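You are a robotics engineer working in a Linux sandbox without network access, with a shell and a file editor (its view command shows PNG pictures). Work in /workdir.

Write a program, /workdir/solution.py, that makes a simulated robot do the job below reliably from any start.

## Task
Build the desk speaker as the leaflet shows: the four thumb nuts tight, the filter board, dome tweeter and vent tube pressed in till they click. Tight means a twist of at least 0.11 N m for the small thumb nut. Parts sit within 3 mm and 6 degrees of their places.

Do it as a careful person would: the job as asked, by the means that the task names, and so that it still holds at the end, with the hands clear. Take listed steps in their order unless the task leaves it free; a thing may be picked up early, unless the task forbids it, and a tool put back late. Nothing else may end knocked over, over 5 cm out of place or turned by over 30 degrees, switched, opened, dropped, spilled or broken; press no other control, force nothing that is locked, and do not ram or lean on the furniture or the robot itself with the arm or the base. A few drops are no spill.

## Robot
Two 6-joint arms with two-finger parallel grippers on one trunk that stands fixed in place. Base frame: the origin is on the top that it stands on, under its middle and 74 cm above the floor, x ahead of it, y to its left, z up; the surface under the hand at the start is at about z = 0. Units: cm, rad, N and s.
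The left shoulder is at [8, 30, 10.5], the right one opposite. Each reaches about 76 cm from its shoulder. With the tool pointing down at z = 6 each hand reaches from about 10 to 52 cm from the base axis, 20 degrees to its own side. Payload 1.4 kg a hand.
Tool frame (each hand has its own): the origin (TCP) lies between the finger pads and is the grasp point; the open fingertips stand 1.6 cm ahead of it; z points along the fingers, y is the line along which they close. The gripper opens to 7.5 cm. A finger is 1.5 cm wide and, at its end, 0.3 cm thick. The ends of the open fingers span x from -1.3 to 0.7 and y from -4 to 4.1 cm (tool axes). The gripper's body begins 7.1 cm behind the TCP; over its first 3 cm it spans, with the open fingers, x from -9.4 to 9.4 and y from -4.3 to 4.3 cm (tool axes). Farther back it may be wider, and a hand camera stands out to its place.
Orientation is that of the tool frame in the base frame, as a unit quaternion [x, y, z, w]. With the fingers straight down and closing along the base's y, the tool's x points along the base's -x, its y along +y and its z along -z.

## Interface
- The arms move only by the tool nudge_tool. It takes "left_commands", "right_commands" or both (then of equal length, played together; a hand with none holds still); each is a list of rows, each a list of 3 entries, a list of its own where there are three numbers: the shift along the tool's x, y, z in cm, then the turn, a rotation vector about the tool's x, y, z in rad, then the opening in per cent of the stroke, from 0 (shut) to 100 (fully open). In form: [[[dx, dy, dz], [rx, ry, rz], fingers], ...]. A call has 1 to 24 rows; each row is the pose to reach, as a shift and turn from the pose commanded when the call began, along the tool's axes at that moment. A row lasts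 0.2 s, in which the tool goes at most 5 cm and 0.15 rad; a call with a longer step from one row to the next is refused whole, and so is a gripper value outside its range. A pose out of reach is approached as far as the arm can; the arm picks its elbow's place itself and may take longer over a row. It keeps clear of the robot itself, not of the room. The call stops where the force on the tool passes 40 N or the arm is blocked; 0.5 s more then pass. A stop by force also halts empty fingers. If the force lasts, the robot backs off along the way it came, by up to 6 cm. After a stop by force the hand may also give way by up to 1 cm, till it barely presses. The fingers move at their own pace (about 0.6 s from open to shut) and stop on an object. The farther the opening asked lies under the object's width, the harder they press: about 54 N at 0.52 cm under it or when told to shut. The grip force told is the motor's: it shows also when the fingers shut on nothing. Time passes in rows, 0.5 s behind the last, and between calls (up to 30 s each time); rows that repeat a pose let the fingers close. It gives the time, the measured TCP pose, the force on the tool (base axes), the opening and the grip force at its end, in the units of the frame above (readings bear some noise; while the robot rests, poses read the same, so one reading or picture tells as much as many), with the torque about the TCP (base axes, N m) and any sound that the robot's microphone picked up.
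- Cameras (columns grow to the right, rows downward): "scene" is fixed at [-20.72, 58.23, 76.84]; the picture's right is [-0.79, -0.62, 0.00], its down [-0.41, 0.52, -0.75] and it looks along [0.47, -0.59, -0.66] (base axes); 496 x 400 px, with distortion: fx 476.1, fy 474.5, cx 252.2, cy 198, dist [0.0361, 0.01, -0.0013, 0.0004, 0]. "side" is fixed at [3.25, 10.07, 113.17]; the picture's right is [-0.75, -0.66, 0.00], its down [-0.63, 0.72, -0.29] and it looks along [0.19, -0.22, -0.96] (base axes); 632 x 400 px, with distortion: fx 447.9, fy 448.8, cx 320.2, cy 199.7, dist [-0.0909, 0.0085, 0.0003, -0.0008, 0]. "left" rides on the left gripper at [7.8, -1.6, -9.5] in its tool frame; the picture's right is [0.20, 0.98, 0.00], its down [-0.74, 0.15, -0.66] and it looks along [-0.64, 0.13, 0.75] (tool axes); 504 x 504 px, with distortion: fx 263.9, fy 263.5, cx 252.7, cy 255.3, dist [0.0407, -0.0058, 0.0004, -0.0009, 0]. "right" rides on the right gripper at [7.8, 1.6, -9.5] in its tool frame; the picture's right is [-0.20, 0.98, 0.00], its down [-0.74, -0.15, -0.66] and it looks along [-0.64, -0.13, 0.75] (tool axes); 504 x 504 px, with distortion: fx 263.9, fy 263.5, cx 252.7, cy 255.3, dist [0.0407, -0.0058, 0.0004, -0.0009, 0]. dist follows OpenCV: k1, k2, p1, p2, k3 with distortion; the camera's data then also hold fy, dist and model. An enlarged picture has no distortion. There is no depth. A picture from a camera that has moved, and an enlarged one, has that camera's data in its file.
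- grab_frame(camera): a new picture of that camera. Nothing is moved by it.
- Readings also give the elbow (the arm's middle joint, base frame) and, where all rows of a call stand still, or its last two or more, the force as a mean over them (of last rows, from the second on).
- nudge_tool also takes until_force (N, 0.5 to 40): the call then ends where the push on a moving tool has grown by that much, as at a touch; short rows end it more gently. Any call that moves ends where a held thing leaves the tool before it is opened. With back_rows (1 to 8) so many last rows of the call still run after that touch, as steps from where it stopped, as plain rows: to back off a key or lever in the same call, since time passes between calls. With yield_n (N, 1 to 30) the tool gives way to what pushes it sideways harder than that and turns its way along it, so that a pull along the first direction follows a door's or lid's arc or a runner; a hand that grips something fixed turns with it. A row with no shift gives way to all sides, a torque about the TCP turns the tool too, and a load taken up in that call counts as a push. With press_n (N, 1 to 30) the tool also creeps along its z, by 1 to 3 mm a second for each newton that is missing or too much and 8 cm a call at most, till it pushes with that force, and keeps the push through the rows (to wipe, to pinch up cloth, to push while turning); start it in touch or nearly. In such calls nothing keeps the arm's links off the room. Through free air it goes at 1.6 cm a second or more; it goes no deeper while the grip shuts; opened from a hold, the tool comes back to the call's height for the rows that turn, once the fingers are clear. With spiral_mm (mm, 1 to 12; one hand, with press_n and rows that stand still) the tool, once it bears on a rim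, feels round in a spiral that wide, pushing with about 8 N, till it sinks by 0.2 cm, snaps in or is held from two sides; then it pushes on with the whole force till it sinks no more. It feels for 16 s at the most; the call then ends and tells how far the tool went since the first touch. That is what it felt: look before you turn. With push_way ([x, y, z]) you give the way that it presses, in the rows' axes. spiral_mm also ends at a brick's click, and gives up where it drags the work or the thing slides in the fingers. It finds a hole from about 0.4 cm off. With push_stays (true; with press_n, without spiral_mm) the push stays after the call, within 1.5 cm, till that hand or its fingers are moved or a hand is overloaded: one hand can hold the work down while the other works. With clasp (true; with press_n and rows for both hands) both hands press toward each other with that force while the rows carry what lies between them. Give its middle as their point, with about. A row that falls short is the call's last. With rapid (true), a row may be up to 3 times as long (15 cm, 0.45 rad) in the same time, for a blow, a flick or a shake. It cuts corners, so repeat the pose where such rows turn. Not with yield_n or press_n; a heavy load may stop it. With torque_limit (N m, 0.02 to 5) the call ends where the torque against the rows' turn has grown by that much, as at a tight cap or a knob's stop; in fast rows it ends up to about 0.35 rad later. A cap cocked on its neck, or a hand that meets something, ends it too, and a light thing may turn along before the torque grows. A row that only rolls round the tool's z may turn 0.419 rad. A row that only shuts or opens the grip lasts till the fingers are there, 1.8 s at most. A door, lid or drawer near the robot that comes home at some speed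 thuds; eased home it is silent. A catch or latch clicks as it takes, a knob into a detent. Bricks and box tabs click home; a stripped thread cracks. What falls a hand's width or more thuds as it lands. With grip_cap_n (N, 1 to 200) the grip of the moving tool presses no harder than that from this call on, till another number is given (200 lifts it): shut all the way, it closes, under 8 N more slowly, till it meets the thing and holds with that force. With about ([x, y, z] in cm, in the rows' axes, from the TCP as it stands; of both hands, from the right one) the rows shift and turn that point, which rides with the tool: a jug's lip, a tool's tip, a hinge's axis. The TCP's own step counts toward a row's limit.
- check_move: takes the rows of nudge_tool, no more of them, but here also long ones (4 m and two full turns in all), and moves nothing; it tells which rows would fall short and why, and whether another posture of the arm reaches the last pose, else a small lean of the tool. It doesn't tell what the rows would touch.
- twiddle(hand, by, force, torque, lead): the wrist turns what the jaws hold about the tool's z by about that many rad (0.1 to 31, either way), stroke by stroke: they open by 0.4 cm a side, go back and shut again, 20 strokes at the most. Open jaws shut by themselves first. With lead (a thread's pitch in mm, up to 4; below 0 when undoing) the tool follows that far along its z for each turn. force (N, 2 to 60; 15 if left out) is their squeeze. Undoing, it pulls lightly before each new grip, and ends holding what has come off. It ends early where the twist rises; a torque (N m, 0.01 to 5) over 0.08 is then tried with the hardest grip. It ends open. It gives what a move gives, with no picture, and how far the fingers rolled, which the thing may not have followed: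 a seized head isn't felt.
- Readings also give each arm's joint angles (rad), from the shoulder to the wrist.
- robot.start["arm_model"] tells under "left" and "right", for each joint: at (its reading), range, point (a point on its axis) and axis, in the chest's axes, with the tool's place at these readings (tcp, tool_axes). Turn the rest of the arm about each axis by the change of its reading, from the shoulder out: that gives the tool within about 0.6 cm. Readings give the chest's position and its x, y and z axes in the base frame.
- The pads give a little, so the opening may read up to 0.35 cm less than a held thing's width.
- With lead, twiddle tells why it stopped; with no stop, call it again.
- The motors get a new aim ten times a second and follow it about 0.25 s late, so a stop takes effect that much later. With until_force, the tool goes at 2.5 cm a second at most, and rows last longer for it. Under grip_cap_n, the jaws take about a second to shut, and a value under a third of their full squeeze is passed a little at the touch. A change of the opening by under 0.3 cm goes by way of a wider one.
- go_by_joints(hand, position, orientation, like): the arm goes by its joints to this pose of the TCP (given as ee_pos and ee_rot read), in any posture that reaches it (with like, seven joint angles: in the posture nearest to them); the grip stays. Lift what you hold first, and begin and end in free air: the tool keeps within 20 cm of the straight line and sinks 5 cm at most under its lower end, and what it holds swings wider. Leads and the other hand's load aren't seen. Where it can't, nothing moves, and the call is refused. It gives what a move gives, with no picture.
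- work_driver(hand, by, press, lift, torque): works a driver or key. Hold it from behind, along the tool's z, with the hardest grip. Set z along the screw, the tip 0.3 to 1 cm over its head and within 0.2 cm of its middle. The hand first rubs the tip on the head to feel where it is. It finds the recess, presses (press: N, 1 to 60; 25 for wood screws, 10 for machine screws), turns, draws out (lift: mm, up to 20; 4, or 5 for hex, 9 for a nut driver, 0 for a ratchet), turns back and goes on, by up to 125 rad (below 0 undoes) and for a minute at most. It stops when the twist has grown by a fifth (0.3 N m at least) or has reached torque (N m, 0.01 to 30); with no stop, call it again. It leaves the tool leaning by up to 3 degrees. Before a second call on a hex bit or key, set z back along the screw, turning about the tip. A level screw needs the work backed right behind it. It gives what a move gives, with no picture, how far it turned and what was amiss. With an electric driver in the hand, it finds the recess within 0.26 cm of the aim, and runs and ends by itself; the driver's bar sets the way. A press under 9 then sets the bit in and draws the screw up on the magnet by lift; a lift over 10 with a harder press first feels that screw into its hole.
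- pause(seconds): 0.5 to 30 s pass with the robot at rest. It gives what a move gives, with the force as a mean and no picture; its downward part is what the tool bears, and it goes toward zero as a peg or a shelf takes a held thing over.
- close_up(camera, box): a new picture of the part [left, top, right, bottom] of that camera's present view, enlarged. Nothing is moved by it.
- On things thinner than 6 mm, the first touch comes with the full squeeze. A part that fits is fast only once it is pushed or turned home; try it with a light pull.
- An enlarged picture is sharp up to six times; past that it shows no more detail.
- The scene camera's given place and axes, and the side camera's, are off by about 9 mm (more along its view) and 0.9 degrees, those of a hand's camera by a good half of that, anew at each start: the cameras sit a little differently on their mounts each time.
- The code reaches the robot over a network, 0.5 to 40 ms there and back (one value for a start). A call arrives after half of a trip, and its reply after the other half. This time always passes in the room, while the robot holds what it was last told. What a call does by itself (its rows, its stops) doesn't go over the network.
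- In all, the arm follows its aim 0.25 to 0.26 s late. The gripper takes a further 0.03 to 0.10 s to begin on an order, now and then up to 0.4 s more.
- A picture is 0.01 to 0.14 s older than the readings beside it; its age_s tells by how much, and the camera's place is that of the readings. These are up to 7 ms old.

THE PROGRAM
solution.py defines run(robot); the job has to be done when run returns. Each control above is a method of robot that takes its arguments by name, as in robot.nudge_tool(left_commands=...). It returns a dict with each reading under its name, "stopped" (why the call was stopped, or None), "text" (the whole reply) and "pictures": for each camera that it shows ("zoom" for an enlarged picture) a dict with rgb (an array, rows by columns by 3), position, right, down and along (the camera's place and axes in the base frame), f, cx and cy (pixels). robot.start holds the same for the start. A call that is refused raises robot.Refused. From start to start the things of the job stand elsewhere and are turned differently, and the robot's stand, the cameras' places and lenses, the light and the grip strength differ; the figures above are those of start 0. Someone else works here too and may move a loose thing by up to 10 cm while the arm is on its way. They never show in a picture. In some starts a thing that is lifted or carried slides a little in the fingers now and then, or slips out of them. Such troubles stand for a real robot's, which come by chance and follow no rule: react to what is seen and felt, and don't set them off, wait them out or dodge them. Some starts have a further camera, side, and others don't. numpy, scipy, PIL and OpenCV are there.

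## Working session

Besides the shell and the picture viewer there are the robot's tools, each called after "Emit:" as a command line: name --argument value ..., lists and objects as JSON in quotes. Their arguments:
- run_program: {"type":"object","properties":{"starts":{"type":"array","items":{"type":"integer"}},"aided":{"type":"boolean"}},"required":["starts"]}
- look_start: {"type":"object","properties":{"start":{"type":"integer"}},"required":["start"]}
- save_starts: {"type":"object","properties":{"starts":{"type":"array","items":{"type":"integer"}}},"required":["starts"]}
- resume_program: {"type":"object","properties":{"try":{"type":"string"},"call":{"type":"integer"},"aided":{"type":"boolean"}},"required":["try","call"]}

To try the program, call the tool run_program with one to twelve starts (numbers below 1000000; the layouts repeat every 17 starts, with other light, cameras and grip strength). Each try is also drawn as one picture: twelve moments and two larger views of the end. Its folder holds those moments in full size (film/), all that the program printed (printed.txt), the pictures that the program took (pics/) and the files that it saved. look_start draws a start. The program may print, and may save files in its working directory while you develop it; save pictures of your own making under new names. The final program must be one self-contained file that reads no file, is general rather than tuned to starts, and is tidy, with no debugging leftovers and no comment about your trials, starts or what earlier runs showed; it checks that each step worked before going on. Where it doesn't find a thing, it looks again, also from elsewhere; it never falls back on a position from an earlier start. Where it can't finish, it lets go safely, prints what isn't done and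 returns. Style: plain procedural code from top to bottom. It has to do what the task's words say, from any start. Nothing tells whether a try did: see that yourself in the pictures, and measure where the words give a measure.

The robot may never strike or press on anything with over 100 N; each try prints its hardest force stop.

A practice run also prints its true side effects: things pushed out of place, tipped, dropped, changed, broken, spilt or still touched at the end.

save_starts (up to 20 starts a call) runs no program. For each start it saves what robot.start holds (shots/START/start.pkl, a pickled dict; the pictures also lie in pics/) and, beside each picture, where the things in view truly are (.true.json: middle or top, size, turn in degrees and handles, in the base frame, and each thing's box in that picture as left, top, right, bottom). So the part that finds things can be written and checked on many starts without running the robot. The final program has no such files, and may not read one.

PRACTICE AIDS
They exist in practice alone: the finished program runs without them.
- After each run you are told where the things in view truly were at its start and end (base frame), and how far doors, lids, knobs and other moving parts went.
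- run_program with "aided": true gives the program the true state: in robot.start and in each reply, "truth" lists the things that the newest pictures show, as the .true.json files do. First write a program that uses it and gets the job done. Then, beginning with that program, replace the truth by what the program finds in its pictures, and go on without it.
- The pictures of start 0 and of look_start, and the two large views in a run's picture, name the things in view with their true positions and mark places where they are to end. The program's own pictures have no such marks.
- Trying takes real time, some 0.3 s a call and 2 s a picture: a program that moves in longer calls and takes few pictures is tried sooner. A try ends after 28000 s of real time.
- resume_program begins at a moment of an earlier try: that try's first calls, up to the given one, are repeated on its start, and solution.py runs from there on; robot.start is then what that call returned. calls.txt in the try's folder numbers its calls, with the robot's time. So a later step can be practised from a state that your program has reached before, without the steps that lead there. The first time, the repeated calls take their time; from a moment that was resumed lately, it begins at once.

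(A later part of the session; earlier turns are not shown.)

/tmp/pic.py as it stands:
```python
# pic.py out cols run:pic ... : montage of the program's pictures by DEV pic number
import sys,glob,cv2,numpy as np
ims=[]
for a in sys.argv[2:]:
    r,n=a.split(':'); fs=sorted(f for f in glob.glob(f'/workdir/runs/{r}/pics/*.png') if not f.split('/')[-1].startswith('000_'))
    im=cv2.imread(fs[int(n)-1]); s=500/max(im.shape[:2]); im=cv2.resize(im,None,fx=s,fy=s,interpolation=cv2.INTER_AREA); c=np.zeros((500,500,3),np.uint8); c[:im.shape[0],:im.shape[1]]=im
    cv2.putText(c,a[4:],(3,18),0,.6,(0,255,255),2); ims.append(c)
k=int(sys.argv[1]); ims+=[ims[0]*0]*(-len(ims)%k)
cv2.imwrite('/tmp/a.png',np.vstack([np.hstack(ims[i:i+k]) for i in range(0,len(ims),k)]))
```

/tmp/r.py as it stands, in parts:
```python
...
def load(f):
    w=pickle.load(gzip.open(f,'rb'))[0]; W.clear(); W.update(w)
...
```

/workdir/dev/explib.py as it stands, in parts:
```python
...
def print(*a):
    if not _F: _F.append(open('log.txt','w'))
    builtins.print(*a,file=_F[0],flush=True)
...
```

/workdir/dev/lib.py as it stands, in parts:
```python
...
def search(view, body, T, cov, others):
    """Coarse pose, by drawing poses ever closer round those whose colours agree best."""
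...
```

```bash
cd /workdir; grep -E "travel left|fit left|FOUND|MOVED|CHECKPOINT" runs/014_start61/log.txt | cut -c1-170 | awk '/travel/||/cabinet|baffle|holder|driver|gripper|CHECK|MOVED/' | head -120
```

```text
[2] FOUND cabinet [32.68 14.4  -0.  ] yaw 1 err [-1.52  0.29 -0.  ] tilt 0
[2] FOUND holder [33.45  4.86 -0.  ] yaw -89 
[3] FOUND baffle [49.96 58.37  0.69] yaw -78 err [-0.74 -1.03 -0.51] tilt 0
[3] FOUND driver [28.15 45.89 -0.  ] yaw -0 err [-0.75 -0.91 -0.14] tilt 0
[5] travel left [0.   0.15 1.59 1.35 1.57 0.  ] 15
[9] fit left pic5 gripper  share 0.40 col 0.97 blur 24.8 d [-0.53 -0.69  0.23] [ 0.6 -1.  -0. ]
[11] fit left pic6 gripper  share 0.45 col 0.97 blur 2.4 d [ 0.   -0.02 -0.02] [-0.3  0.2 -0.2]
[11] travel left [-0.7  -0.16  1.49  1.22  1.57  0.  ] 27
[19] travel left [0.3  0.   1.72 1.37 1.57 0.  ] 31
[21] fit left pic9 cabinet loose share 0.79 col 0.97 blur 40.8 d [ 1.18 -0.13  0.17] [-0.1 -2.6 -0.7]
[21] fit left pic9 baffle loose share 0.79 col 1.00 blur 7.9 d [-0.52  0.15  0.49] [0.5 0.  0.3]
[21] travel left [ 0.9  -0.01  1.73  1.33  1.58 -0.01] 17
[23] fit left pic10 cabinet loose share 0.82 col 1.00 blur 5.6 d [-0.2  -0.78  0.19] [-0.9 -0.3 -0.1]
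[23] travel left [ 0.76 -0.    1.72  1.28  1.59 -1.75] 17
[25] fit left pic11 cabinet loose share 0.85 col 0.98 blur 6.3 d [ 0.5  -0.04  0.11] [-0.5 -0.8  0.2]
[25] fit left pic11 holder loose share 0.99 col 1.00 blur 1.2 d [0.   0.02 0.03] [ 0.  -0.2 -0.1]
[25] travel left [-0.7  -0.16  1.48  1.16  1.58 -0.01] 47
[39] travel left [-1.2  -0.03  1.46  1.24  1.58 -0.01] 18
[41] fit left pic18 baffle loose share 0.79 col 1.00 blur 7.1 d [-0.07  0.16  0.27] [ 0.1  0.4 -0.1]
[41] travel left [-0.7  -0.17  1.47  1.16  1.58 -0.01] 18
[52] travel left [-1.01  0.05  1.46  1.26  1.54  0.78] 20
[54] fit left pic23 baffle loose share 0.78 col 1.00 blur 2.6 d [ 0.11 -0.06 -0.03] [-0.1  0.  -0.1]
[54] fit left pic23 driver loose share 0.94 col 0.96 blur 13.6 d [ 0.02 -0.1   0.02] [0.1 0.  0.1]
[54] travel left [0.79 0.05 1.46 1.26 1.55 0.79] 38
[56] fit left pic24 cabinet loose share 0.71 col 0.99 blur 2.4 d [ 0.34 -0.13  0.06] [-0.2 -0.4  0. ]
[56] fit left pic24 holder loose share 0.82 col 0.98 blur 0.5 d [-0.02  0.02 -0.03] [0.  0.1 0. ]
[56] CHECKPOINT step 0 call 56 cpu 37 wall 231
[58] travel left [-0.69 -0.17  1.48  1.16  1.58 -0.01] 41
[84] travel left [ 1.23  0.34  1.68  1.05  1.57 -0.36] 59
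[91] travel left [ 0.53  0.43  1.36  1.29  1.58 -1.05] 37
[93] fit left pic34 cabinet loose share 0.80 col 0.96 blur 3.1 d [-0.03  0.   -0.01] [-0.1 -0.   0.2]
[97] fit left pic36 cabinet loose share 0.83 col 0.94 blur 5.3 d [ 0.03 -0.18  0.11] [-0.3 -0.  -0.2]
[103] CHECKPOINT step 1 call 103 cpu 47 wall 337
[105] travel left [ 0.69  1.08  0.45  1.26  1.55 -0.1 ] 41
[108] fit left pic41 holder loose share 0.07 col 0.93 blur 35.9 d [-0.15  0.15 -0.03] [0.  0.1 0.2]
[108] fit left pic41 holder loose share 0.22 col 0.90 blur 1065.1 d [ 5.42  3.18 -0.06] [-0.  -0.  -3.8]
[108] travel left [ 0.9  -0.03  1.47  1.24  1.58 -0.  ] 49
[110] fit left pic42 cabinet loose share 0.11 col 0.75 blur 2.0 d [ 0.05 -0.16  0.01] [-0.1 -0.  -0. ]
[110] fit left pic42 cabinet loose share 0.10 col 0.71 blur 74.9 d [-6.45 -4.11  0.  ] [ 0.  -0.   2.4]
[110] fit left pic42 holder loose share 0.00 col 0.00 blur 1.3 d [0. 0. 0.] [0. 0. 0.]
[110] travel left [ 1.02  0.06  1.46  1.26  1.62 -0.79] 14
[112] fit left pic43 cabinet loose share 0.87 col 1.00 blur 3.0 d [ 0.15 -0.31  0.09] [-0.3 -0.2 -0.3]
[112] fit left pic43 holder loose share 0.91 col 0.99 blur 0.7 d [ 0.02 -0.05  0.01] [-0.  -0.  -0.1]
[112] travel left [-0.7  -0.16  1.49  1.16  1.58 -0.  ] 45
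[144] CHECKPOINT step 2 call 144 cpu 62 wall 439
[147] travel left [0.68 0.55 1.23 1.3  1.56 0.66] 51
[155] travel left [ 0.62  0.29  1.43  1.35  1.58 -0.96] 30
[157] fit left pic57 cabinet loose share 0.82 col 0.97 blur 2.4 d [-0.03  0.04 -0.01] [ 0.1  0.  -0.6]
[160] fit left pic59 cabinet loose share 0.81 col 0.98 blur 1.1 d [-0.07 -0.04  0.01] [ 0.1 -0.  -0.2]
[166] CHECKPOINT step 3 call 166 cpu 65 wall 506
[168] travel left [0.12 0.13 1.94 1.02 1.59 0.1 ] 36
[176] travel left [ 0.95  0.17  1.65  1.27  1.57 -0.12] 36
[178] fit left pic66 cabinet loose share 0.76 col 0.98 blur 2.3 d [0.1  0.01 0.  ] [ 0.  -0.2 -0.1]
[181] fit left pic68 cabinet loose share 0.86 col 0.99 blur 2.1 d [ 0.06  0.09 -0.02] [-0.  -0.1  0. ]
[187] CHECKPOINT step 4 call 187 cpu 68 wall 555
[189] travel left [0.6  0.96 0.66 1.2  1.67 0.3 ] 43
[199] travel left [ 0.54 -0.39  2.13  1.07  1.57  0.  ] 59
[201] fit left pic75 cabinet loose share 0.77 col 0.97 blur 1.6 d [ 0.05  0.1  -0.  ] [ 0.1 -0.2  0.2]
[204] fit left pic77 cabinet loose share 0.77 col 0.99 blur 1.6 d [-0.02 -0.04  0.02] [-0.  -0.1 -0. ]
[210] CHECKPOINT step 5 call 210 cpu 72 wall 600
[212] travel left [ 0.91 -0.03  1.49  1.24  1.58  0.  ] 29
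[214] fit left pic81 cabinet loose share 0.64 col 0.99 blur 1.4 d [-0.09 -0.1  -0.06] [-0.1  0.2 -0.1]
[214] fit left pic81 holder loose share 0.72 col 0.98 blur 0.5 d [-0.03 -0.02 -0.02] [-0.  0. -0.]
[214] travel left [0.8  0.06 1.48 1.26 1.54 0.79] 13
[216] fit left pic82 cabinet loose share 0.67 col 0.97 blur 0.9 d [-0.01 -0.   -0.03] [-0. -0. -0.]
[216] fit left pic82 holder loose share 0.80 col 0.98 blur 0.5 d [-0.01 -0.   -0.02] [-0.  0. -0.]
[216] travel left [ 1.1  -0.08  2.13  0.89  1.54 -0.22] 34
[224] travel left [ 0.53  0.73  0.82  1.4   1.57 -0.  ] 59
[226] fit left pic86 cabinet loose share 0.71 col 0.79 blur 7.4 d [ 0.05 -0.1  -0.08] [-0.1  0.   0. ]
[229] fit left pic88 cabinet loose share 0.76 col 1.00 blur 6.4 d [-0.04 -0.02  0.01] [ 0.1 -0.1 -0.1]
[235] fit left pic89 cabinet loose share 0.65 col 1.00 blur 10.6 d [0.07 0.06 0.04] [-0.  -0.1  0. ]
[239] CHECKPOINT step 6 call 239 cpu 79 wall 671
[241] travel left [-0.69 -0.16  1.49  1.16  1.58  0.  ] 55
[249] travel left [-0.89 -0.03  1.48  1.24  1.58  0.  ] 13
[251] fit left pic96 baffle loose share 0.78 col 1.00 blur 0.9 d [0.05 0.03 0.04] [-0.   0.1 -0. ]
[251] fit left pic96 driver loose share 0.90 col 0.93 blur 1.2 d [-0.   -0.06  0.  ] [-0.  -0.   0.1]
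[251] travel left [ 1.21 -0.03  1.48  1.24  1.58  0.  ] 44
[253] fit left pic97 cabinet loose share 0.88 col 0.97 blur 2.0 d [ 0.08 -0.03  0.04] [-0.  -0.1 -0.1]
[253] fit left pic97 holder loose share 0.85 col 0.97 blur 0.5 d [0.02 0.   0.02] [ 0. -0.  0.]
[253] travel left [-1.49  0.01  1.72  1.32  1.58  0.  ] 59
[256] travel left [-0.47  0.06  1.48  1.26  1.61 -0.79] 33
[258] fit left pic99 baffle loose share 0.77 col 1.00 blur 0.9 d [ 0.11 -0.09 -0.1 ] [-0.2 -0.1 -0.1]
[258] fit left pic99 driver loose share 0.91 col 0.95 blur 1.0 d [-0.06 -0.08  0.06] [-0.   0.   0.1]
[258] travel left [ 0.46 -0.    1.74  1.27  1.59 -1.75] 32
[260] fit left pic100 cabinet loose share 0.84 col 0.98 blur 0.9 d [ 0.05 -0.05  0.01] [-0.1 -0.1 -0.1]
[260] travel left [0.37 0.7  1.11 1.14 1.63 0.34] 60
[263] travel left [0.37 0.7  1.11 1.14 1.63 0.35] 6
[266] fit left pic103 cabinet loose share 0.70 col 0.95 blur 11.5 d [-0.02  0.06 -0.07] [-0.  -0.   0.1]
[266] travel left [ 0.61 -0.03  1.48  1.24  1.58 -0.  ] 59
[268] fit left pic104 cabinet loose share 0.77 col 0.98 blur 1.1 d [0.03 0.06 0.01] [ 0.  -0.   0.1]
[268] fit left pic104 holder loose share 0.98 col 0.97 blur 0.5 d [0.02 0.04 0.01] [ 0.  -0.   0.1]
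[268] travel left [0.49 0.06 1.48 1.25 1.54 0.79] 14
[270] fit left pic105 cabinet loose share 0.74 col 0.96 blur 0.9 d [-0.07 -0.01 -0.04] [-0.   0.1  0.1]
[270] fit left pic105 baffle loose share 0.74 col 0.98 blur 0.8 d [-0.05 -0.07  0.04] [-0.   0.1  0.1]
[270] fit left pic105 holder loose share 0.88 col 0.97 blur 0.5 d [-0.   -0.   -0.01] [-0.  0.  0.]
[270] travel left [ 0.46 -0.    1.74  1.27  1.56  1.75] 16
[272] fit left pic106 cabinet loose share 0.64 col 0.93 blur 1.0 d [-0.07 -0.07  0.01] [-0.1  0.1  0. ]
[272] fit left pic106 holder loose share 0.62 col 0.90 blur 0.8 d [ 0.02 -0.01  0.01] [-0.  -0.1  0. ]
[272] travel left [-0.69 -0.16  1.48  1.16  1.58 -0.  ] 42
[285] travel left [-0.89 -0.03  1.48  1.24  1.58 -0.  ] 13
[287] fit left pic112 baffle loose share 0.78 col 1.00 blur 0.9 d [ 0.05 -0.01 -0.01] [-0.  -0.1 -0. ]
[287] fit left pic112 driver loose share 0.91 col 0.93 blur 1.0 d [-0.   -0.03  0.01] [-0.  0.  0.]
[287] travel left [ 0.76 -0.    1.74  1.27  1.59 -1.75] 48
[290] fit left pic113 cabinet loose share 0.78 col 0.97 blur 1.1 d [-0.   -0.04  0.01] [-0.  -0.  -0.1]
[290] fit left pic113 holder loose share 0.99 col 0.99 blur 0.4 d [-0.   -0.01 -0.01] [-0.  0. -0.]
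[290] travel left [ 0.16 -0.    1.74  1.27  1.59 -1.75] 17
[292] fit left pic114 cabinet loose share 0.87 col 0.99 blur 0.7 d [ 0.02  0.01 -0.  ] [-0.   0.   0.1]
[292] travel left [-0.48  0.06  1.47  1.25  1.61 -0.79] 27
[294] fit left pic115 baffle loose share 0.79 col 1.00 blur 0.8 d [-0.1  -0.12 -0.06] [-0.2  0.1  0.1]
[294] fit left pic115 driver loose share 0.93 col 0.96 blur 0.9 d [-0.02 -0.03  0.04] [-0.  0.  0.]
[294] travel left [-1.64 -0.    1.74  1.27  1.59 -1.75] 36
[296] travel left [ 1.36 -0.    1.74  1.27  1.59 -1.75] 60
[299] fit left pic117 cabinet loose share 0.73 col 0.97 blur 5.8 d [ 0.05 -0.06 -0.01] [-0. -0. -0.]
[299] travel left [ 1.21  0.47  0.94  1.12  1.58 -0.  ] 38
[301] travel left [ 1.06 -0.01  1.74  1.27  1.57  1.75] 37
[303] fit left pic119 cabinet loose share 0.75 col 0.92 blur 0.7 d [0.01 0.01 0.02] [ 0. -0. -0.]
[303] fit left pic119 holder loose share 0.86 col 0.96 blur 0.5 d [0.   0.01 0.02] [ 0.1 -0.   0. ]
[303] fit left pic119 driver loose share 0.47 col 0.81 blur 0.6 d [-0.02  0.02  0.1 ] [ 0.1 -0.   0. ]
[303] travel left [-0.69 -0.16  1.48  1.16  1.58 -0.  ] 53
[313] travel left [-0.89 -0.03  1.48  1.24  1.58 -0.  ] 13
```

```bash
cd /workdir; python3 /tmp/pic.py 2 014_start61:42 014_start61:81; python3 - <<'P'
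import pickle,numpy as np
C=pickle.load(open('/workdir/runs/014_start61/calls.pkl','rb'))
for n in (109,110,213,214):
    name,a,r=C[n-1]
    print(n,name,r.get('left_joint angles'),[(p['position'],p['along'],p['age_s']) for p in r['pictures'].values()])
for n in (106,109,111):
    print(np.round([np.r_[row[0],row[1]] for row in C[n-1][1]['left_commands']],2))
P
```

```text
109 nudge_tool [0.892, -0.04, 0.0, 1.457, 1.239, 1.58, -0.009] []
110 grab_frame None [(array([17.59, 13.3 , 28.  ]), array([ 0.6816, -0.6336, -0.3661]), 0.04)]
213 nudge_tool [0.906, -0.033, 0.0, 1.491, 1.237, 1.576, 0.002] []
214 grab_frame None [(array([17.17, 13.19, 27.21]), array([ 0.6671, -0.6261, -0.4035]), 0.043)]
[[  0.24  -0.34  -1.4   -0.    -0.     0.  ]
 [ -0.53  -0.1   -2.75  -0.02  -0.02  -0.05]
 [ -2.56   1.06  -2.21  -0.04  -0.04  -0.14]
 [ -4.65   2.08  -1.54  -0.05  -0.06  -0.24]
 [ -6.79   2.94  -0.73  -0.06  -0.08  -0.34]
 [ -8.95   3.65   0.2   -0.07  -0.11  -0.44]
 [-11.14   4.2    1.22  -0.07  -0.14  -0.53]
 [-13.32   4.59   2.34  -0.07  -0.16  -0.63]
 [-15.48   4.82   3.54  -0.07  -0.19  -0.72]
 [-17.47   5.62   5.07  -0.08  -0.24  -0.78]
 [-18.32   6.63   6.11  -0.1   -0.27  -0.78]]
[[ 7.500e-01  1.900e-01 -8.900e-01 -0.000e+00  3.000e-02 -0.000e+00]
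 [ 2.840e+00 -2.800e-01 -2.220e+00  1.000e-02  1.100e-01  0.000e+00]
 [ 2.910e+00 -1.430e+00 -5.540e+00  1.000e-02  8.000e-02  1.000e-02]
 [ 3.370e+00 -2.570e+00 -8.820e+00  1.000e-02  6.000e-02  2.000e-02]
 [ 4.230e+00 -3.670e+00 -1.204e+01  1.000e-02  3.000e-02  3.000e-02]
 [ 5.490e+00 -4.710e+00 -1.515e+01  1.000e-02  0.000e+00  5.000e-02]
 [ 7.140e+00 -5.670e+00 -1.809e+01  2.000e-02 -3.000e-02  6.000e-02]
 [ 9.190e+00 -6.530e+00 -2.080e+01  2.000e-02 -6.000e-02  7.000e-02]
 [ 1.161e+01 -7.260e+00 -2.323e+01  3.000e-02 -9.000e-02  8.000e-02]
 [ 1.438e+01 -7.840e+00 -2.531e+01  4.000e-02 -1.200e-01  9.000e-02]
 [ 1.559e+01 -8.250e+00 -2.505e+01  5.000e-02 -1.300e-01  1.000e-01]
 [ 1.495e+01 -8.400e+00 -2.342e+01  4.000e-02 -1.200e-01  1.000e-01]]
[[-0.3   0.27 -0.33  0.   -0.01  0.05]
 [-0.26  0.28  0.03  0.   -0.    0.15]
 [-0.26  0.28  0.38  0.01  0.01  0.25]
 [-0.3   0.27  0.73  0.01  0.02  0.35]
 [-0.36  0.24  1.09  0.02  0.04  0.45]
 [-0.46  0.19  1.44  0.02  0.05  0.55]
 [-0.59  0.11  1.8   0.03  0.06  0.65]
 [-0.74  0.01  2.17  0.04  0.07  0.75]
 [-0.92 -0.12  2.53  0.05  0.08  0.85]
 [-1.01 -0.2   2.72  0.05  0.09  0.9 ]]
```

View /tmp/a.png

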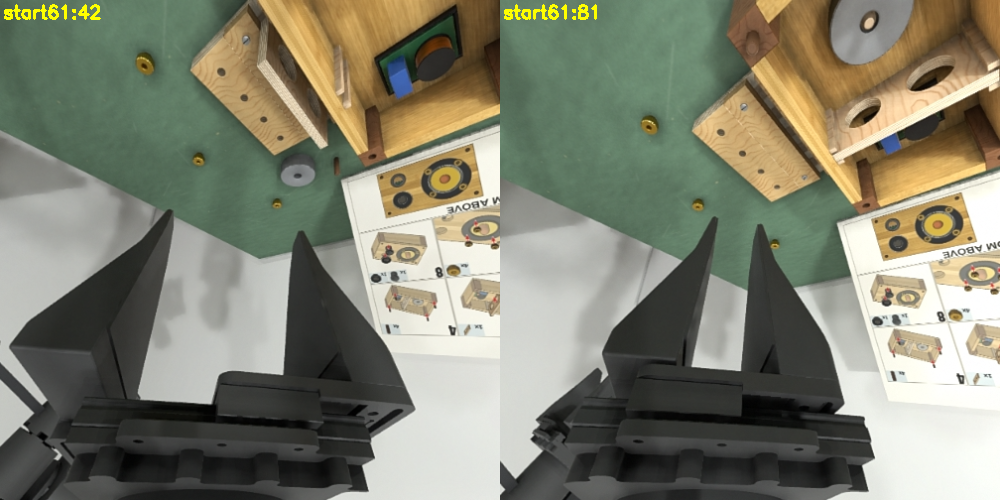

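```bash
cd /workdir; for s in 51 52 55 57 58 59 60 61 62 63 66 67; do echo == $s; awk '/CHECKPOINT step 7/{f=1} /CHECKPOINT step 8/{f=0} f' runs/014_start$s/log.txt | grep -E "PLAN|ENTER|PUSH|PLACED|fit (left|right).*(cabinet|baffle held)" | cut -c1-150 | head -14; done
```

```text
== 51
[277] PLAN baffle ('left', 0, 8, 0, True, 1.54)
[287] fit left pic108 baffle held share 0.74 col 1.00 blur 3.1 d [-0.08  0.07 -0.  ] [0.2 0.2 0.4]
[287] fit left pic108 baffle held share 0.74 col 1.00 blur 8.5 d [-0.09  0.07 -0.  ] [0.2 0.2 0.4]
[289] fit left pic109 cabinet loose share 0.00 col 0.00 blur 3.0 d [0. 0. 0.] [0. 0. 0.]
== 52
[303] PLAN baffle ('left', 2, 24, 12, True, 2.06)
[311] fit left pic112 baffle held share 0.85 col 0.99 blur 4.0 d [ 0.02 -0.03  0.01] [0.8 0.3 0.5]
[311] fit left pic112 baffle held share 0.85 col 0.99 blur 12.2 d [ 0.02 -0.03  0.01] [0.8 0.3 0.5]
[313] fit left pic113 cabinet loose share 0.94 col 0.99 blur 1.8 d [-0.12 -0.03  0.02] [ 0.  -0.   0.2]
[314] fit left pic114 baffle held share 0.84 col 1.00 blur 1.0 d [ 0. -0. -0.] [-0. -0.  0.]
[316] fit left pic115 cabinet loose share 0.88 col 0.99 blur 0.6 d [ 0.02 -0.01 -0.02] [-0.  -0.1 -0. ]
[316] fit left pic115 baffle held share 0.84 col 1.00 blur 1.0 d [ 0. -0. -0.] [-0. -0. -0.]
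[320] ENTER baffle 0 [-0.   -0.05 -0.69] [0.03 0.08 0.05]
[321] PUSH baffle 10 [-0.01  0.01  0.03] [ 0.08  0.16 -0.06]
[324] PLACED baffle True [-0.    0.02  0.04] TRUE in cabinet [-0.11 -0.09  8.5 ] foot [7.2, 9.8] yaw 0 tilt 0 cabinet [31.4, 17.6, 3.6] -176.0
== 55
[849] PLAN baffle ('left', 0, 40, 0, True, 1.99)
[860] fit left pic213 cabinet loose share 0.91 col 1.00 blur 2.3 d [ 0.04 -0.09  0.01] [-0.1 -0.1 -0.1]
[860] PLAN baffle ('left', 0, 40, 0, True, 2.09)
[860] PLAN baffle ('left', 2, 16, 12, True, 2.68)
[868] fit left pic216 baffle held share 0.81 col 0.99 blur 4.2 d [ 0.02  0.06 -0.27] [ 0.6 -2.  -0.3]
[868] fit left pic216 baffle held share 0.81 col 0.99 blur 12.5 d [ 0.02  0.06 -0.27] [ 0.6 -2.  -0.3]
[870] fit left pic217 cabinet loose share 0.45 col 0.97 blur 2.0 d [-0.05  0.05  0.07] [0.  0.  0.2]
[871] fit left pic218 baffle held share 0.00 col 0.00 blur 1.1 d [0. 0. 0.] [0. 0. 0.]
[871] fit left pic218 baffle held share 0.00 col 0.00 blur 11.9 d [0. 0. 0.] [0. 0. 0.]
[873] fit left pic219 cabinet loose share 0.52 col 0.97 blur 0.5 d [ 0.04  0.02 -0.01] [-0.  0.  0.]
[873] fit left pic219 baffle held share 0.00 col 0.00 blur 1.4 d [0. 0. 0.] [0. 0. 0.]
[873] fit left pic219 baffle held share 0.00 col 0.00 blur 11.9 d [0. 0. 0.] [0. 0. 0.]
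[877] ENTER baffle 0 [-0.11 -0.6   0.22] [-0.52 -0.23  0.09]
[880] fit left pic220 cabinet loose share 0.18 col 0.84 blur 0.7 d [0.03 0.05 0.01] [0. 0. 0.]
== 57
[251] PLAN baffle ('left', 0, 8, 12, True, 1.22)
[260] fit left pic91 baffle held share 0.81 col 0.99 blur 3.0 d [-0.06 -0.08  0.15] [ 1.2  0.3 -0.1]
[260] fit left pic91 baffle held share 0.81 col 0.99 blur 8.8 d [-0.06 -0.07  0.16] [ 1.2  0.2 -0. ]
[262] fit left pic92 cabinet loose share 0.72 col 0.81 blur 2.6 d [-0.01 -0.15  0.08] [-0.   0.1  0.2]
[263] fit left pic93 baffle held share 0.87 col 0.99 blur 1.0 d [-0.01 -0.    0.01] [ 0.1 -0.1  0.1]
[265] fit left pic94 cabinet loose share 0.75 col 0.76 blur 1.1 d [-0.01  0.07  0.  ] [0.2 0.  0. ]
[265] fit left pic94 baffle held share 0.85 col 0.99 blur 1.0 d [-0.01 -0.    0.  ] [ 0. -0.  0.]
[269] ENTER baffle 0 [-0.02  0.03 -0.77] [ 0.12 -0.02 -0.15]
[270] PUSH baffle 10 [-0.02  0.01  0.12] [-0.26  0.11 -0.17]
[273] PLACED baffle True [ 0.01 -0.    0.13] TRUE in cabinet [ 0.04 -0.09  8.5 ] foot [7.2, 9.8] yaw 0 tilt 0 cabinet [21.6, 0.5, 3.6] 66.0
== 58
[248] PLAN baffle ('left', 2, 8, 0, True, 2.24)
[257] fit left pic96 baffle held share 0.77 col 1.00 blur 5.8 d [ 0.05 -0.03  0.15] [-0.3  2.1  0.2]
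[257] fit left pic96 baffle held share 0.74 col 1.00 blur 17.9 d [ 0.05 -0.02  0.15] [-0.3  2.1  0.2]
[259] fit left pic97 cabinet loose share 0.11 col 0.68 blur 5.7 d [-0.03 -0.   -0.01] [-0.   0.  -0.1]
[259] fit left pic97 cabinet loose share 0.08 col 0.63 blur 34.3 d [-0.24 -0.   -0.02] [0.  0.  0.1]
[259] fit left pic97 cabinet loose share 0.00 col 0.00 blur 156.0 d [0. 0. 0.] [0. 0. 0.]
[262] fit left pic100 baffle held share 0.86 col 0.99 blur 1.8 d [ 0.  0. -0.] [0. 0. 0.]
[264] fit left pic101 cabinet loose share 0.00 col 0.00 blur 5.3 d [0. 0. 0.] [0. 0. 0.]
[264] fit left pic101 baffle held share 0.81 col 1.00 blur 1.8 d [-0. -0.  0.] [0. 0. 0.]
[268] ENTER baffle 0 [-0.07  0.02 -0.87] [0.17 0.21 0.08]
[270] PUSH baffle 10 [-0.14  0.02  0.4 ] [-0.51 -0.41  0.01]
[271] fit left pic102 cabinet loose share 0.00 col 0.00 blur 5.1 d [0. 0. 0.] [0. 0. 0.]
[271] fit left pic102 baffle held share 0.80 col 0.99 blur 1.7 d [-0.03  0.01  0.09] [0.6 0.8 0. ]
[273] PUSH baffle 16.0 [-0.03 -0.01  0.33] [-0.66 -0.08  0.19]
== 59
[249] PLAN baffle ('left', 3, 8, 0, True, 2.32)
[257] fit left pic101 baffle held share 0.75 col 0.97 blur 5.5 d [ 0.08  0.06 -0.05] [0.3 0.1 0.8]
[257] fit left pic101 baffle held share 0.75 col 0.97 blur 14.1 d [ 0.08  0.06 -0.05] [0.2 0.1 0.8]
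[260] fit left pic102 cabinet loose share 0.00 col 0.00 blur 2.3 d [0. 0. 0.] [0. 0. 0.]
[260] fit left pic102 cabinet loose share 0.00 col 0.00 blur 19.8 d [0. 0. 0.] [0. 0. 0.]
[260] fit left pic102 cabinet loose share 0.09 col 0.62 blur 95.0 d [12.28  1.71 -0.02] [ -0.   -0.  -14.4]
[262] fit left pic104 baffle held share 0.88 col 0.99 blur 1.4 d [-0.05 -0.01 -0.16] [ 0.   1.8 -0.2]
[264] fit left pic105 cabinet loose share 0.00 col 0.00 blur 1.6 d [0. 0. 0.] [0. 0. 0.]
[264] fit left pic105 baffle held share 0.86 col 0.99 blur 1.3 d [-0.01 -0.   -0.01] [-0.   0.1 -0. ]
[267] ENTER baffle 0 [-0.01  0.03 -0.7 ] [ 0.09 -0.06  0.03]
[268] PUSH baffle 10 [ 0.02 -0.   -0.  ] [ 0.1  -0.06 -0.03]
[271] PLACED baffle True [-0.   -0.01  0.06] TRUE in cabinet [0.  0.  8.5] foot [7.2, 9.8] yaw 0 tilt 0 cabinet [33.5, 24.0, 3.6] -90.0
== 60
[359] PLAN baffle ('left', 4, 32, 0, False, 3.33)
[372] PLAN baffle ('left', 4, 24, 0, False, 2.94)
[382] fit left pic146 baffle held share 0.72 col 0.99 blur 4.3 d [-0.06  0.04  0.06] [0.6 0.  0.7]
[382] fit left pic146 baffle held share 0.72 col 0.99 blur 10.8 d [-0.06  0.04  0.06] [0.6 0.  0.7]
[384] fit left pic147 baffle held share 0.85 col 0.96 blur 1.1 d [-0.01 -0.01 -0.  ] [-0.  0.  0.]
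[389] PLAN baffle ('left', 0, 8, 0, True, 0.83)
[399] fit left pic150 baffle held share 0.61 col 0.92 blur 3.3 d [-0.09  0.08 -0.  ] [0.  0.3 0.3]
[399] fit left pic150 baffle held share 0.61 col 0.92 blur 9.1 d [-0.09  0.08 -0.  ] [0.  0.3 0.3]
[402] fit left pic151 cabinet loose share 0.00 col 0.00 blur 2.8 d [0. 0. 0.] [0. 0. 0.]
[405] fit left pic154 baffle held share 0.00 col 0.00 blur 1.0 d [0. 0. 0.] [0. 0. 0.]
[405] fit left pic154 baffle held share 0.64 col 0.99 blur 8.6 d [ 0.03 -0.08 -0.46] [-1.4 -0.5 -0.7]
[407] fit left pic155 cabinet loose share 0.00 col 0.00 blur 1.6 d [0. 0. 0.] [0. 0. 0.]
[407] fit left pic155 baffle held share 0.68 col 0.99 blur 1.0 d [ 0.01  0.   -0.  ] [ 0.  -0.  -0.1]
[410] ENTER baffle 0 [-0.01  0.11 -0.14] [0.82 0.01 0.28]
== 61
[407] PLAN baffle ('left', 1, 16, 0, True, 2.11)
[416] fit left pic169 baffle held share 0.84 col 1.00 blur 3.0 d [-0.04  0.11  0.03] [-0.2  0.1  0.3]
[416] fit left pic169 baffle held share 0.84 col 1.00 blur 8.6 d [-0.04  0.12  0.03] [-0.2  0.1  0.3]
[418] fit left pic170 cabinet loose share 0.64 col 0.88 blur 2.2 d [-0.17  0.18 -0.01] [ 0.2  0.1 -0.1]
[419] fit left pic171 baffle held share 0.71 col 0.97 blur 1.0 d [-0.02  0.02 -0.  ] [ 0. -0. -0.]
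[419] fit left pic171 baffle held share 0.71 col 0.97 blur 8.1 d [-0.02  0.02 -0.01] [ 0. -0. -0.]
[421] fit left pic172 cabinet loose share 0.74 col 0.85 blur 0.6 d [-0.01  0.03  0.01] [0.1 0.  0. ]
[421] fit left pic172 baffle held share 0.74 col 0.97 blur 1.0 d [-0.01  0.   -0.  ] [-0. -0. -0.]
[423] ENTER baffle 0 [ 0.01  0.   -0.84] [-0.11 -0.09 -0.  ]
[424] PUSH baffle 10 [ 0.03 -0.01  0.01] [-0.24 -0.28 -0.03]
[427] PLACED baffle True [-0.   -0.    0.06] TRUE in cabinet [0.  0.  8.5] foot [7.2, 9.8] yaw 0 tilt 0 cabinet [34.0, 14.3, 3.6] 0.0
== 62
[338] PLAN baffle ('left', 0, 8, 0, True, 0.91)
[347] fit left pic132 baffle held share 0.72 col 1.00 blur 3.2 d [-0.08  0.04  0.07] [-0.4  0.5  0.4]
[347] fit left pic132 baffle held share 0.71 col 1.00 blur 9.0 d [-0.08  0.04  0.07] [-0.4  0.5  0.4]
[349] fit left pic133 cabinet loose share 0.00 col 0.00 blur 2.7 d [0. 0. 0.] [0. 0. 0.]
[349] fit left pic133 cabinet loose share 0.00 col 0.00 blur 23.0 d [0. 0. 0.] [0. 0. 0.]
[349] fit left pic133 cabinet loose share 0.00 col 0.00 blur 110.8 d [0. 0. 0.] [0. 0. 0.]
[351] fit left pic135 baffle held share 0.00 col 0.00 blur 1.0 d [0. 0. 0.] [0. 0. 0.]
[351] fit left pic135 baffle held share 0.68 col 1.00 blur 8.5 d [ 0.04 -0.06 -0.53] [-1.  -1.  -0.8]
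[353] fit left pic136 cabinet loose share 0.00 col 0.00 blur 1.8 d [0. 0. 0.] [0. 0. 0.]
[353] fit left pic136 baffle held share 0.69 col 1.00 blur 1.0 d [ 0.01  0.01 -0.  ] [ 0.  -0.  -0.1]
[355] ENTER baffle 0 [ 0.04  0.06 -0.59] [0.3  0.09 0.03]
[356] PUSH baffle 10 [-0.01  0.08  0.  ] [ 0.65  0.01 -0.1 ]
[359] PLACED baffle True [0.01 0.01 0.05] TRUE in cabinet [0.11 0.09 8.5 ] foot [7.2, 9.8] yaw 0 tilt 0 cabinet [31.7, 22.6, 3.6] -87.0
== 63
[223] PLAN baffle ('left', 0, 24, 0, True, 1.54)
[234] fit left pic90 baffle held share 0.73 col 1.00 blur 3.5 d [-0.02  0.04 -0.01] [ 0.4  0.3 -0.4]
[234] fit left pic90 baffle held share 0.73 col 1.00 blur 10.2 d [-0.02  0.04 -0.01] [ 0.4  0.3 -0.4]
[236] fit left pic91 cabinet loose share 0.00 col 0.00 blur 2.9 d [0. 0. 0.] [0. 0. 0.]
[238] fit left pic93 baffle held share 0.81 col 1.00 blur 1.1 d [-0.  0. -0.] [0.1 0.  0. ]
[240] fit left pic94 cabinet loose share 0.00 col 0.00 blur 2.1 d [0. 0. 0.] [0. 0. 0.]
[240] fit left pic94 baffle held share 0.72 col 1.00 blur 1.1 d [-0.    0.   -0.01] [0.4 0.1 0. ]
[244] ENTER baffle 0 [ 0.03  0.04 -0.48] [ 0.15 -0.23 -0.  ]
[245] PUSH baffle 10 [0.02 0.05 0.03] [ 0.28 -0.13 -0.03]
[248] PLACED baffle True [-0.    0.01  0.06] TRUE in cabinet [-0.1  -0.02  8.5 ] foot [7.2, 9.8] yaw 0 tilt 0 cabinet [28.6, 19.6, 3.6] -100.0
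== 66
[221] PLAN baffle ('left', 2, 16, 12, False, 2.07)
[231] fit left pic86 baffle held share 0.91 col 1.00 blur 4.1 d [0.05 0.02 0.07] [ 0.4 -0.2  0. ]
[233] fit left pic87 baffle held share 0.95 col 1.00 blur 1.1 d [ 0.    0.01 -0.01] [ 0.  -0.1 -0. ]
[238] PLAN baffle ('left', 0, 8, 12, True, 0.94)
[246] fit left pic90 baffle held share 0.83 col 0.98 blur 3.2 d [-0.05 -0.07  0.  ] [ 0.   0.2 -0. ]
[246] fit left pic90 baffle held share 0.83 col 0.98 blur 9.3 d [-0.05 -0.07  0.  ] [-0.   0.2 -0. ]
[249] fit left pic91 cabinet loose share 0.64 col 0.82 blur 2.4 d [-0.02 -0.16  0.  ] [-0.   0.   0.4]
[250] fit left pic92 baffle held share 0.88 col 1.00 blur 1.1 d [-0.01 -0.01 -0.  ] [ 0.1 -0.1  0.1]
[252] fit left pic93 cabinet loose share 0.65 col 0.74 blur 1.0 d [0.02 0.03 0.01] [ 0.  -0.  -0.1]
[252] fit left pic93 baffle held share 0.89 col 1.00 blur 1.1 d [-0.01 -0.   -0.  ] [ 0. -0.  0.]
[255] ENTER baffle 0 [-0.03  0.03 -0.7 ] [ 0.09 -0.12 -0.  ]
[256] PUSH baffle 10 [-0.01  0.03  0.02] [-0.05 -0.33 -0.16]
[259] PLACED baffle True [-0.    0.01  0.02] TRUE in cabinet [-0.1   0.01  8.5 ] foot [7.2, 9.8] yaw 0 tilt 0 cabinet [29.0, 26.9, 3.6] 6.0
== 67
[218] PLAN baffle ('left', 0, 16, 0, True, 1.07)
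[229] fit left pic88 baffle held share 0.69 col 1.00 blur 3.4 d [-0.04  0.07 -0.13] [4.2 1.7 0.1]
[229] fit left pic88 baffle held share 0.70 col 0.99 blur 9.6 d [-0.04  0.07 -0.13] [4.2 1.7 0.2]
[231] fit left pic89 cabinet loose share 0.00 col 0.00 blur 2.8 d [0. 0. 0.] [0. 0. 0.]
[233] fit left pic91 baffle held share 0.78 col 1.00 blur 1.1 d [ 0. -0. -0.] [ 0.  0. -0.]
[235] fit left pic92 cabinet loose share 0.00 col 0.00 blur 1.9 d [0. 0. 0.] [0. 0. 0.]
[235] fit left pic92 baffle held share 0.75 col 1.00 blur 1.0 d [ 0. -0. -0.] [-0.  0. -0.]
[237] ENTER baffle 0 [ 0.02 -0.03 -0.59] [0.14 0.06 0.  ]
[238] PUSH baffle 10 [0.04 0.04 0.03] [ 0.28  0.04 -0.08]
[241] PLACED baffle True [0.01 0.01 0.03] TRUE in cabinet [ 0.08 -0.06  8.5 ] foot [7.2, 9.8] yaw 0 tilt 0 cabinet [25.3, 22.1, 3.6] -143.0
```

```bash
cd /workdir; grep -h "heard" runs/014_start*/log.txt | sed 's/.*heard/heard/' | sort | uniq -c; for s in 52 57 59 61 62 63 66 67; do echo == $s; grep -E "SWING|STROKE|TIGHTENED" runs/014_start$s/log.txt | python3 -c "
import sys,re
out=''
for l in sys.stdin:
    w=l.replace('[',' ').replace(']',' ').replace(',',' ').split()
    if w[1]=='SWING': out+='\n%s tilt %.0f sw %.1f: '%(w[2],float(w[3])*57.3,float(w[4]))
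    elif w[1]=='STROKE': out+=('%.0f '%(100*float(w[6])) if w[3]=='22' else 'F%.0f '%(100*float(w[6])))
    else: out+=' => '+' '.join(w[2:4])[:9]+' foot '+(re.search(r'foot \[([\d.]+)',l) or [0,'?'])[1]
print(out.strip())"; done
```

```text
      4 heard: pop
     28 heard: snap
== 52
left tilt 0 sw 4.1: 6 3 4 6 5 5 7 5 9 12 F31 F25  => 2 -0.0201 foot 8.8
left tilt 0 sw 4.1: 3 8 7 8 2 5 5 4 8 9 F21 F25  => 2 -0.0561 foot 8.8
left tilt 0 sw 4.2: 6 6 5 5 3 5 5 1 14 11 F30 F30  => 2 -1.3322 foot 8.8
left tilt 0 sw 4.1: 4 6 5 4 7 6 4 4 7 14 F31 F31  => 2 0.00320 foot 8.8
== 57
right tilt 0 sw 4.2: 9 2 6 2 6 5 6 5 8 10 F35 F36  => 2 -0.0240 foot 8.8
right tilt 0 sw 4.2: 6 7 6 3 1 6 2 5 5 14 F35 F29  => 2 -0.0429 foot 8.8
right tilt 0 sw 4.1: 6 4 4 8 4 3 3 2 1 20 F33 F32  => 2 -0.0560 foot 8.8
right tilt 0 sw 4.2: 4 4 4 4 2 7 3 -1 4 21 F35 F34  => 2 -0.0374 foot 8.8
== 59
left tilt 0 sw 4.2: 6 8 6 3 5 7 5 1 9 18 F13 F28 F36  => 2 -0.0287 foot 8.8
left tilt -8 sw 4.3: 3 6 8 5 4 5 3 5 19 F28 F32  => 2 -0.0589 foot 8.8
left tilt 0 sw 4.2: 3 3 5 5 4 8 10 7 5 18 F22 F25  => 2 -0.0050 foot 8.8
left tilt 0 sw 4.2: 3 4 3 5 3 4 6 6 5 22 F26 F19 F28  => 2 -0.0661 foot 8.8
== 61
left tilt -8 sw 4.5: 4 3 3 7 5 5 5 1 4 F19 F28 F29  => 2 -0.0092 foot 8.8
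left tilt -8 sw 4.5: 5 2 0 5 3 -1 -1 6 13 F33 F37  => 2 -0.0260 foot 8.8
left tilt 0 sw 4.2: 5 3 6 2 1 6 0 3 10 21 F20 F26 F27  => 2 -0.0507 foot 8.8
left tilt -8 sw 4.3: 0 3 3 -6 1 5 7 5 6 F17 F22 F26  => 2 0.00226 foot 8.8
== 62
left tilt -8 sw 4.5: 3 3 4 2 8 4 6 2 8 F28 F27  => 2 -0.0062 foot 8.8
left tilt 0 sw 4.2: 9 3 4 7 3 5 3 5 3 12 F15 F16 F16 11 F11 F15 F13 13 F13 F12 F16 17 F19 F15 F7 17 F21 F15  => 1 -0.0425 foot 8.8
left tilt -8 sw 4.3: F27 F26  => 2 -0.0613 foot 8.8
left tilt -8 sw 4.5: 3 3 1 5 2 5 8 3 17 F24 F24  => 2 -0.0203 foot 8.8
left tilt -8 sw 4.3: 8 5 5 7 -3 6 5 4 12 F17 F16 F11 11 F12 F15 F16 9 F15 F15 F14 13 F14 F14 F18 14 F17 F25  => 1 -0.0531 foot 8.8
left tilt 0 sw 4.1: F20 F27 F18 F28  => 2 -0.0511 foot 8.8
== 63
left tilt 0 sw 4.3: 5 5 8 5 4 6 -3 3 12 F35 F40  => 2 -0.0125 foot 8.8
left tilt -8 sw 4.3: 1 5 6 5 4 6 5 7 15 F30 F18 F19 F19 F16 F21  => 2 -0.0565 foot 8.8
left tilt -8 sw 4.5: 7 9 5 7 6 8 2 4 15 F28 F35  => 2 -0.0256 foot 8.8
left tilt 0 sw 4.2: 6 7 3 8 2 5 4 4 5 17 F26 F17 F21  => 2 -0.0643 foot 8.8
== 66
left tilt -8 sw 4.6: 5 4 4 9 6 6 5 9 3 F37 F29  => 2 -0.0015 foot 8.8
left tilt -8 sw 4.7: 2 5 5 2 5 6 2 9 11 F16 F30 F39  => 2 -0.0024 foot 8.8
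left tilt -8 sw 4.5: 6 5 6 5 -2 2 2 3 19 F31 F19 F15 F12 F17 F13 F16 F13 F12 F16 F20 F28  => 2 -0.0582 foot 8.8
left tilt -8 sw 4.5: 4 7 5 4 -1 6 6 7 14 F23 F36  => 2 -0.0345 foot 8.8
== 67
left tilt -8 sw 4.5: 7 9 6 5 4 2 7 5 14 F24 F23  => 2 -0.0024 foot 8.8
left tilt 0 sw 4.2: 5 3 7 5 2 9 4 5 10 17 F12 F16 F24 F29  => 2 -0.0620 foot 8.8
left tilt 0 sw 4.3: 8 4 8 6 6 6 8 4 5 F19 F8 F16 12 F16 F16 F12 14 F14 F18 F22 F16 F14 F22  => 2 -0.0540 foot 8.8
left tilt 0 sw 4.2: 1 6 7 5 5 4 7 8 8 10 F28 F34  => 2 -0.0370 foot 8.8
```

```bash
cd /workdir; grep -B6 -A2 "heard: pop" runs/014_start*/log.txt | cut -c1-230 | head -60
```

```text
runs/014_start61/log.txt-[646] PUSH tube 14 [0.03 0.01 0.32] [-0.29 -1.08  0.05]
runs/014_start61/log.txt-[647] fit left pic245 baffle fitted share 0.65 col 1.00 blur 5.1 d [-0.    0.02 -0.07] [0.1 0.  0. ]
runs/014_start61/log.txt-[647] fit left pic245 driver fitted share 0.92 col 1.00 blur 6.0 d [-0.01  0.   -0.  ] [ 0. -0. -0.]
runs/014_start61/log.txt-[647] bolts 0.0 0.0 0.0 80.70054992232717
runs/014_start61/log.txt-[647] fit left pic245 tube held share 0.72 col 0.96 blur 1.7 d [-0.01 -0.   -0.  ] [-0.   0.1 -0. ]
runs/014_start61/log.txt-[648] nudge_tool left t=1371.2 rows 8 {'until_force': 22.400000000000002} at [38.49 10.92 10.08] lag [ 0.   -0.08 -3.39] F [0.7, -0.3, 17.0] gap 3.87 53.6  heard: snap
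runs/014_start61/log.txt:[649] nudge_tool left t=1372.4 rows 3  at [38.57 10.95 10.26] lag [-0.05 -0.11 -0.21] F [-0.5, 0.5, 1.7] gap 3.87 53.7  heard: pop
runs/014_start61/log.txt-[649] PUSH tube 22.400000000000002 [ 0.1   0.05 -0.02] [-0.34 -0.96  0.17]
runs/014_start61/log.txt-[650] nudge_tool left t=1373.5 rows 2  at [38.57 10.88 10.25] lag [-0.03 -0.   -0.2 ] F [-2.0, 0.5, 1.2] gap 4.76 0.2 
--
runs/014_start61/log.txt-[673] nudge_tool left t=1406.2 rows 3  at [38.59 16.89 10.22] lag [ 0.06 -0.02 -0.29] F [-3.6, 2.1, -0.1] gap 5.07 53.2 
runs/014_start61/log.txt-[673] PUSH tweeter 22.400000000000002 [ 0.03 -0.04  0.01] [-0.31 -1.33 -0.26]
runs/014_start61/log.txt-[674] fit left pic255 baffle fitted share 0.77 col 1.00 blur 3.3 d [-0.03 -0.02 -0.04] [-0.   0.1 -0. ]
runs/014_start61/log.txt-[674] fit left pic255 driver fitted share 1.00 col 1.00 blur 5.1 d [-0.02  0.   -0.  ] [-0. -0. -0.]
runs/014_start61/log.txt-[674] bolts 36.25 0.030799886546674655 0.02464100433187938 60.139514627262585
runs/014_start61/log.txt-[674] fit left pic255 tweeter held share 0.66 col 0.90 blur 1.5 d [-0.06  0.01 -0.02] [0.1 1.8 0. ]
runs/014_start61/log.txt:[675] nudge_tool left t=1407.6 rows 2  at [38.72 16.83 10.19] lag [-0.05  0.03 -0.23] F [-1.1, 0.4, 0.9] gap 5.66 0.5  heard: pop
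runs/014_start61/log.txt-[676] nudge_tool left t=1408.8 rows 3  at [38.72 16.82 10.24] lag [-0.    0.02  0.25] F [1.5, 0.0, 0.2] gap 5.69 0.0 
runs/014_start61/log.txt-[677] nudge_tool left t=1409.9 rows 2  at [38.75 16.86 10.24] lag [-0.04 -0.03  0.25] F [1.6, -1.0, 0.0] gap 5.06 53.9  heard: snap
runs/014_start61/log.txt:[678] nudge_tool left t=1412.5 rows 10 {'until_force': 29.400000000000002} at [38.66 16.82  9.91] lag [-0.    0.05 -4.29] F [-2.4, 0.0, 20.6] gap 5.08 53.9  heard: pop
runs/014_start61/log.txt-[679] nudge_tool left t=1413.8 rows 4  at [38.65 16.87 10.24] lag [ 0.06 -0.05 -0.37] F [-4.1, 1.4, -0.6] gap 5.08 53.6 
runs/014_start61/log.txt-[679] PUSH tweeter 29.400000000000002 [ 0.01 -0.02  0.02] [-0.26 -1.28 -0.19]
--
runs/014_start63/log.txt-[76] fit right pic30 cabinet loose share 0.56 col 0.92 blur 3.0 d [-0.06 -0.22  0.11] [-0.4  0.3  0.2]
runs/014_start63/log.txt-[76] fit right pic30 board held share 0.84 col 0.63 blur 1.3 d [0.01 0.01 0.  ] [0.1 0.3 0.1]
runs/014_start63/log.txt-[77] nudge_tool right t=149.8 rows 10  at [27.89 12.83  4.69] lag [-0.01 -0.08  0.1 ] F [0.1, -0.3, -1.8] gap 4.72 55.5 
runs/014_start63/log.txt-[78] nudge_tool right t=155.1 rows 24  at [27.98 12.95  3.7 ] lag [ 0.06 -0.07 -0.76] F [1.7, 2.3, 1.7] gap 4.72 54.8 
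runs/014_start63/log.txt-[78] ENTER board 1 [-0.11 -0.1  -0.39] [-0.43  0.63  0.2 ]
runs/014_start63/log.txt-[79] nudge_tool right t=156.4 rows 4 {'until_force': 14} at [27.94 12.98  3.54] lag [ 0.12 -0.08 -2.14] F [-0.2, -0.3, 4.6] gap 4.72 55.1  heard: snap
runs/014_start63/log.txt:[80] nudge_tool right t=157.3 rows 2  at [27.99 12.93  4.33] lag [ 0.03 -0.08 -0.78] F [-2.0, -3.4, -1.5] gap 4.72 54.8  heard: pop
runs/014_start63/log.txt-[80] PUSH board 14 [-0.11 -0.07  0.62] [0.1  0.89 0.14]
runs/014_start63/log.txt-[81] nudge_tool right t=158.4 rows 2  at [28.06 12.98  4.37] lag [-0.03 -0.13 -0.8 ] F [-0.7, -2.4, -0.1] gap 5.61 0.0 
```

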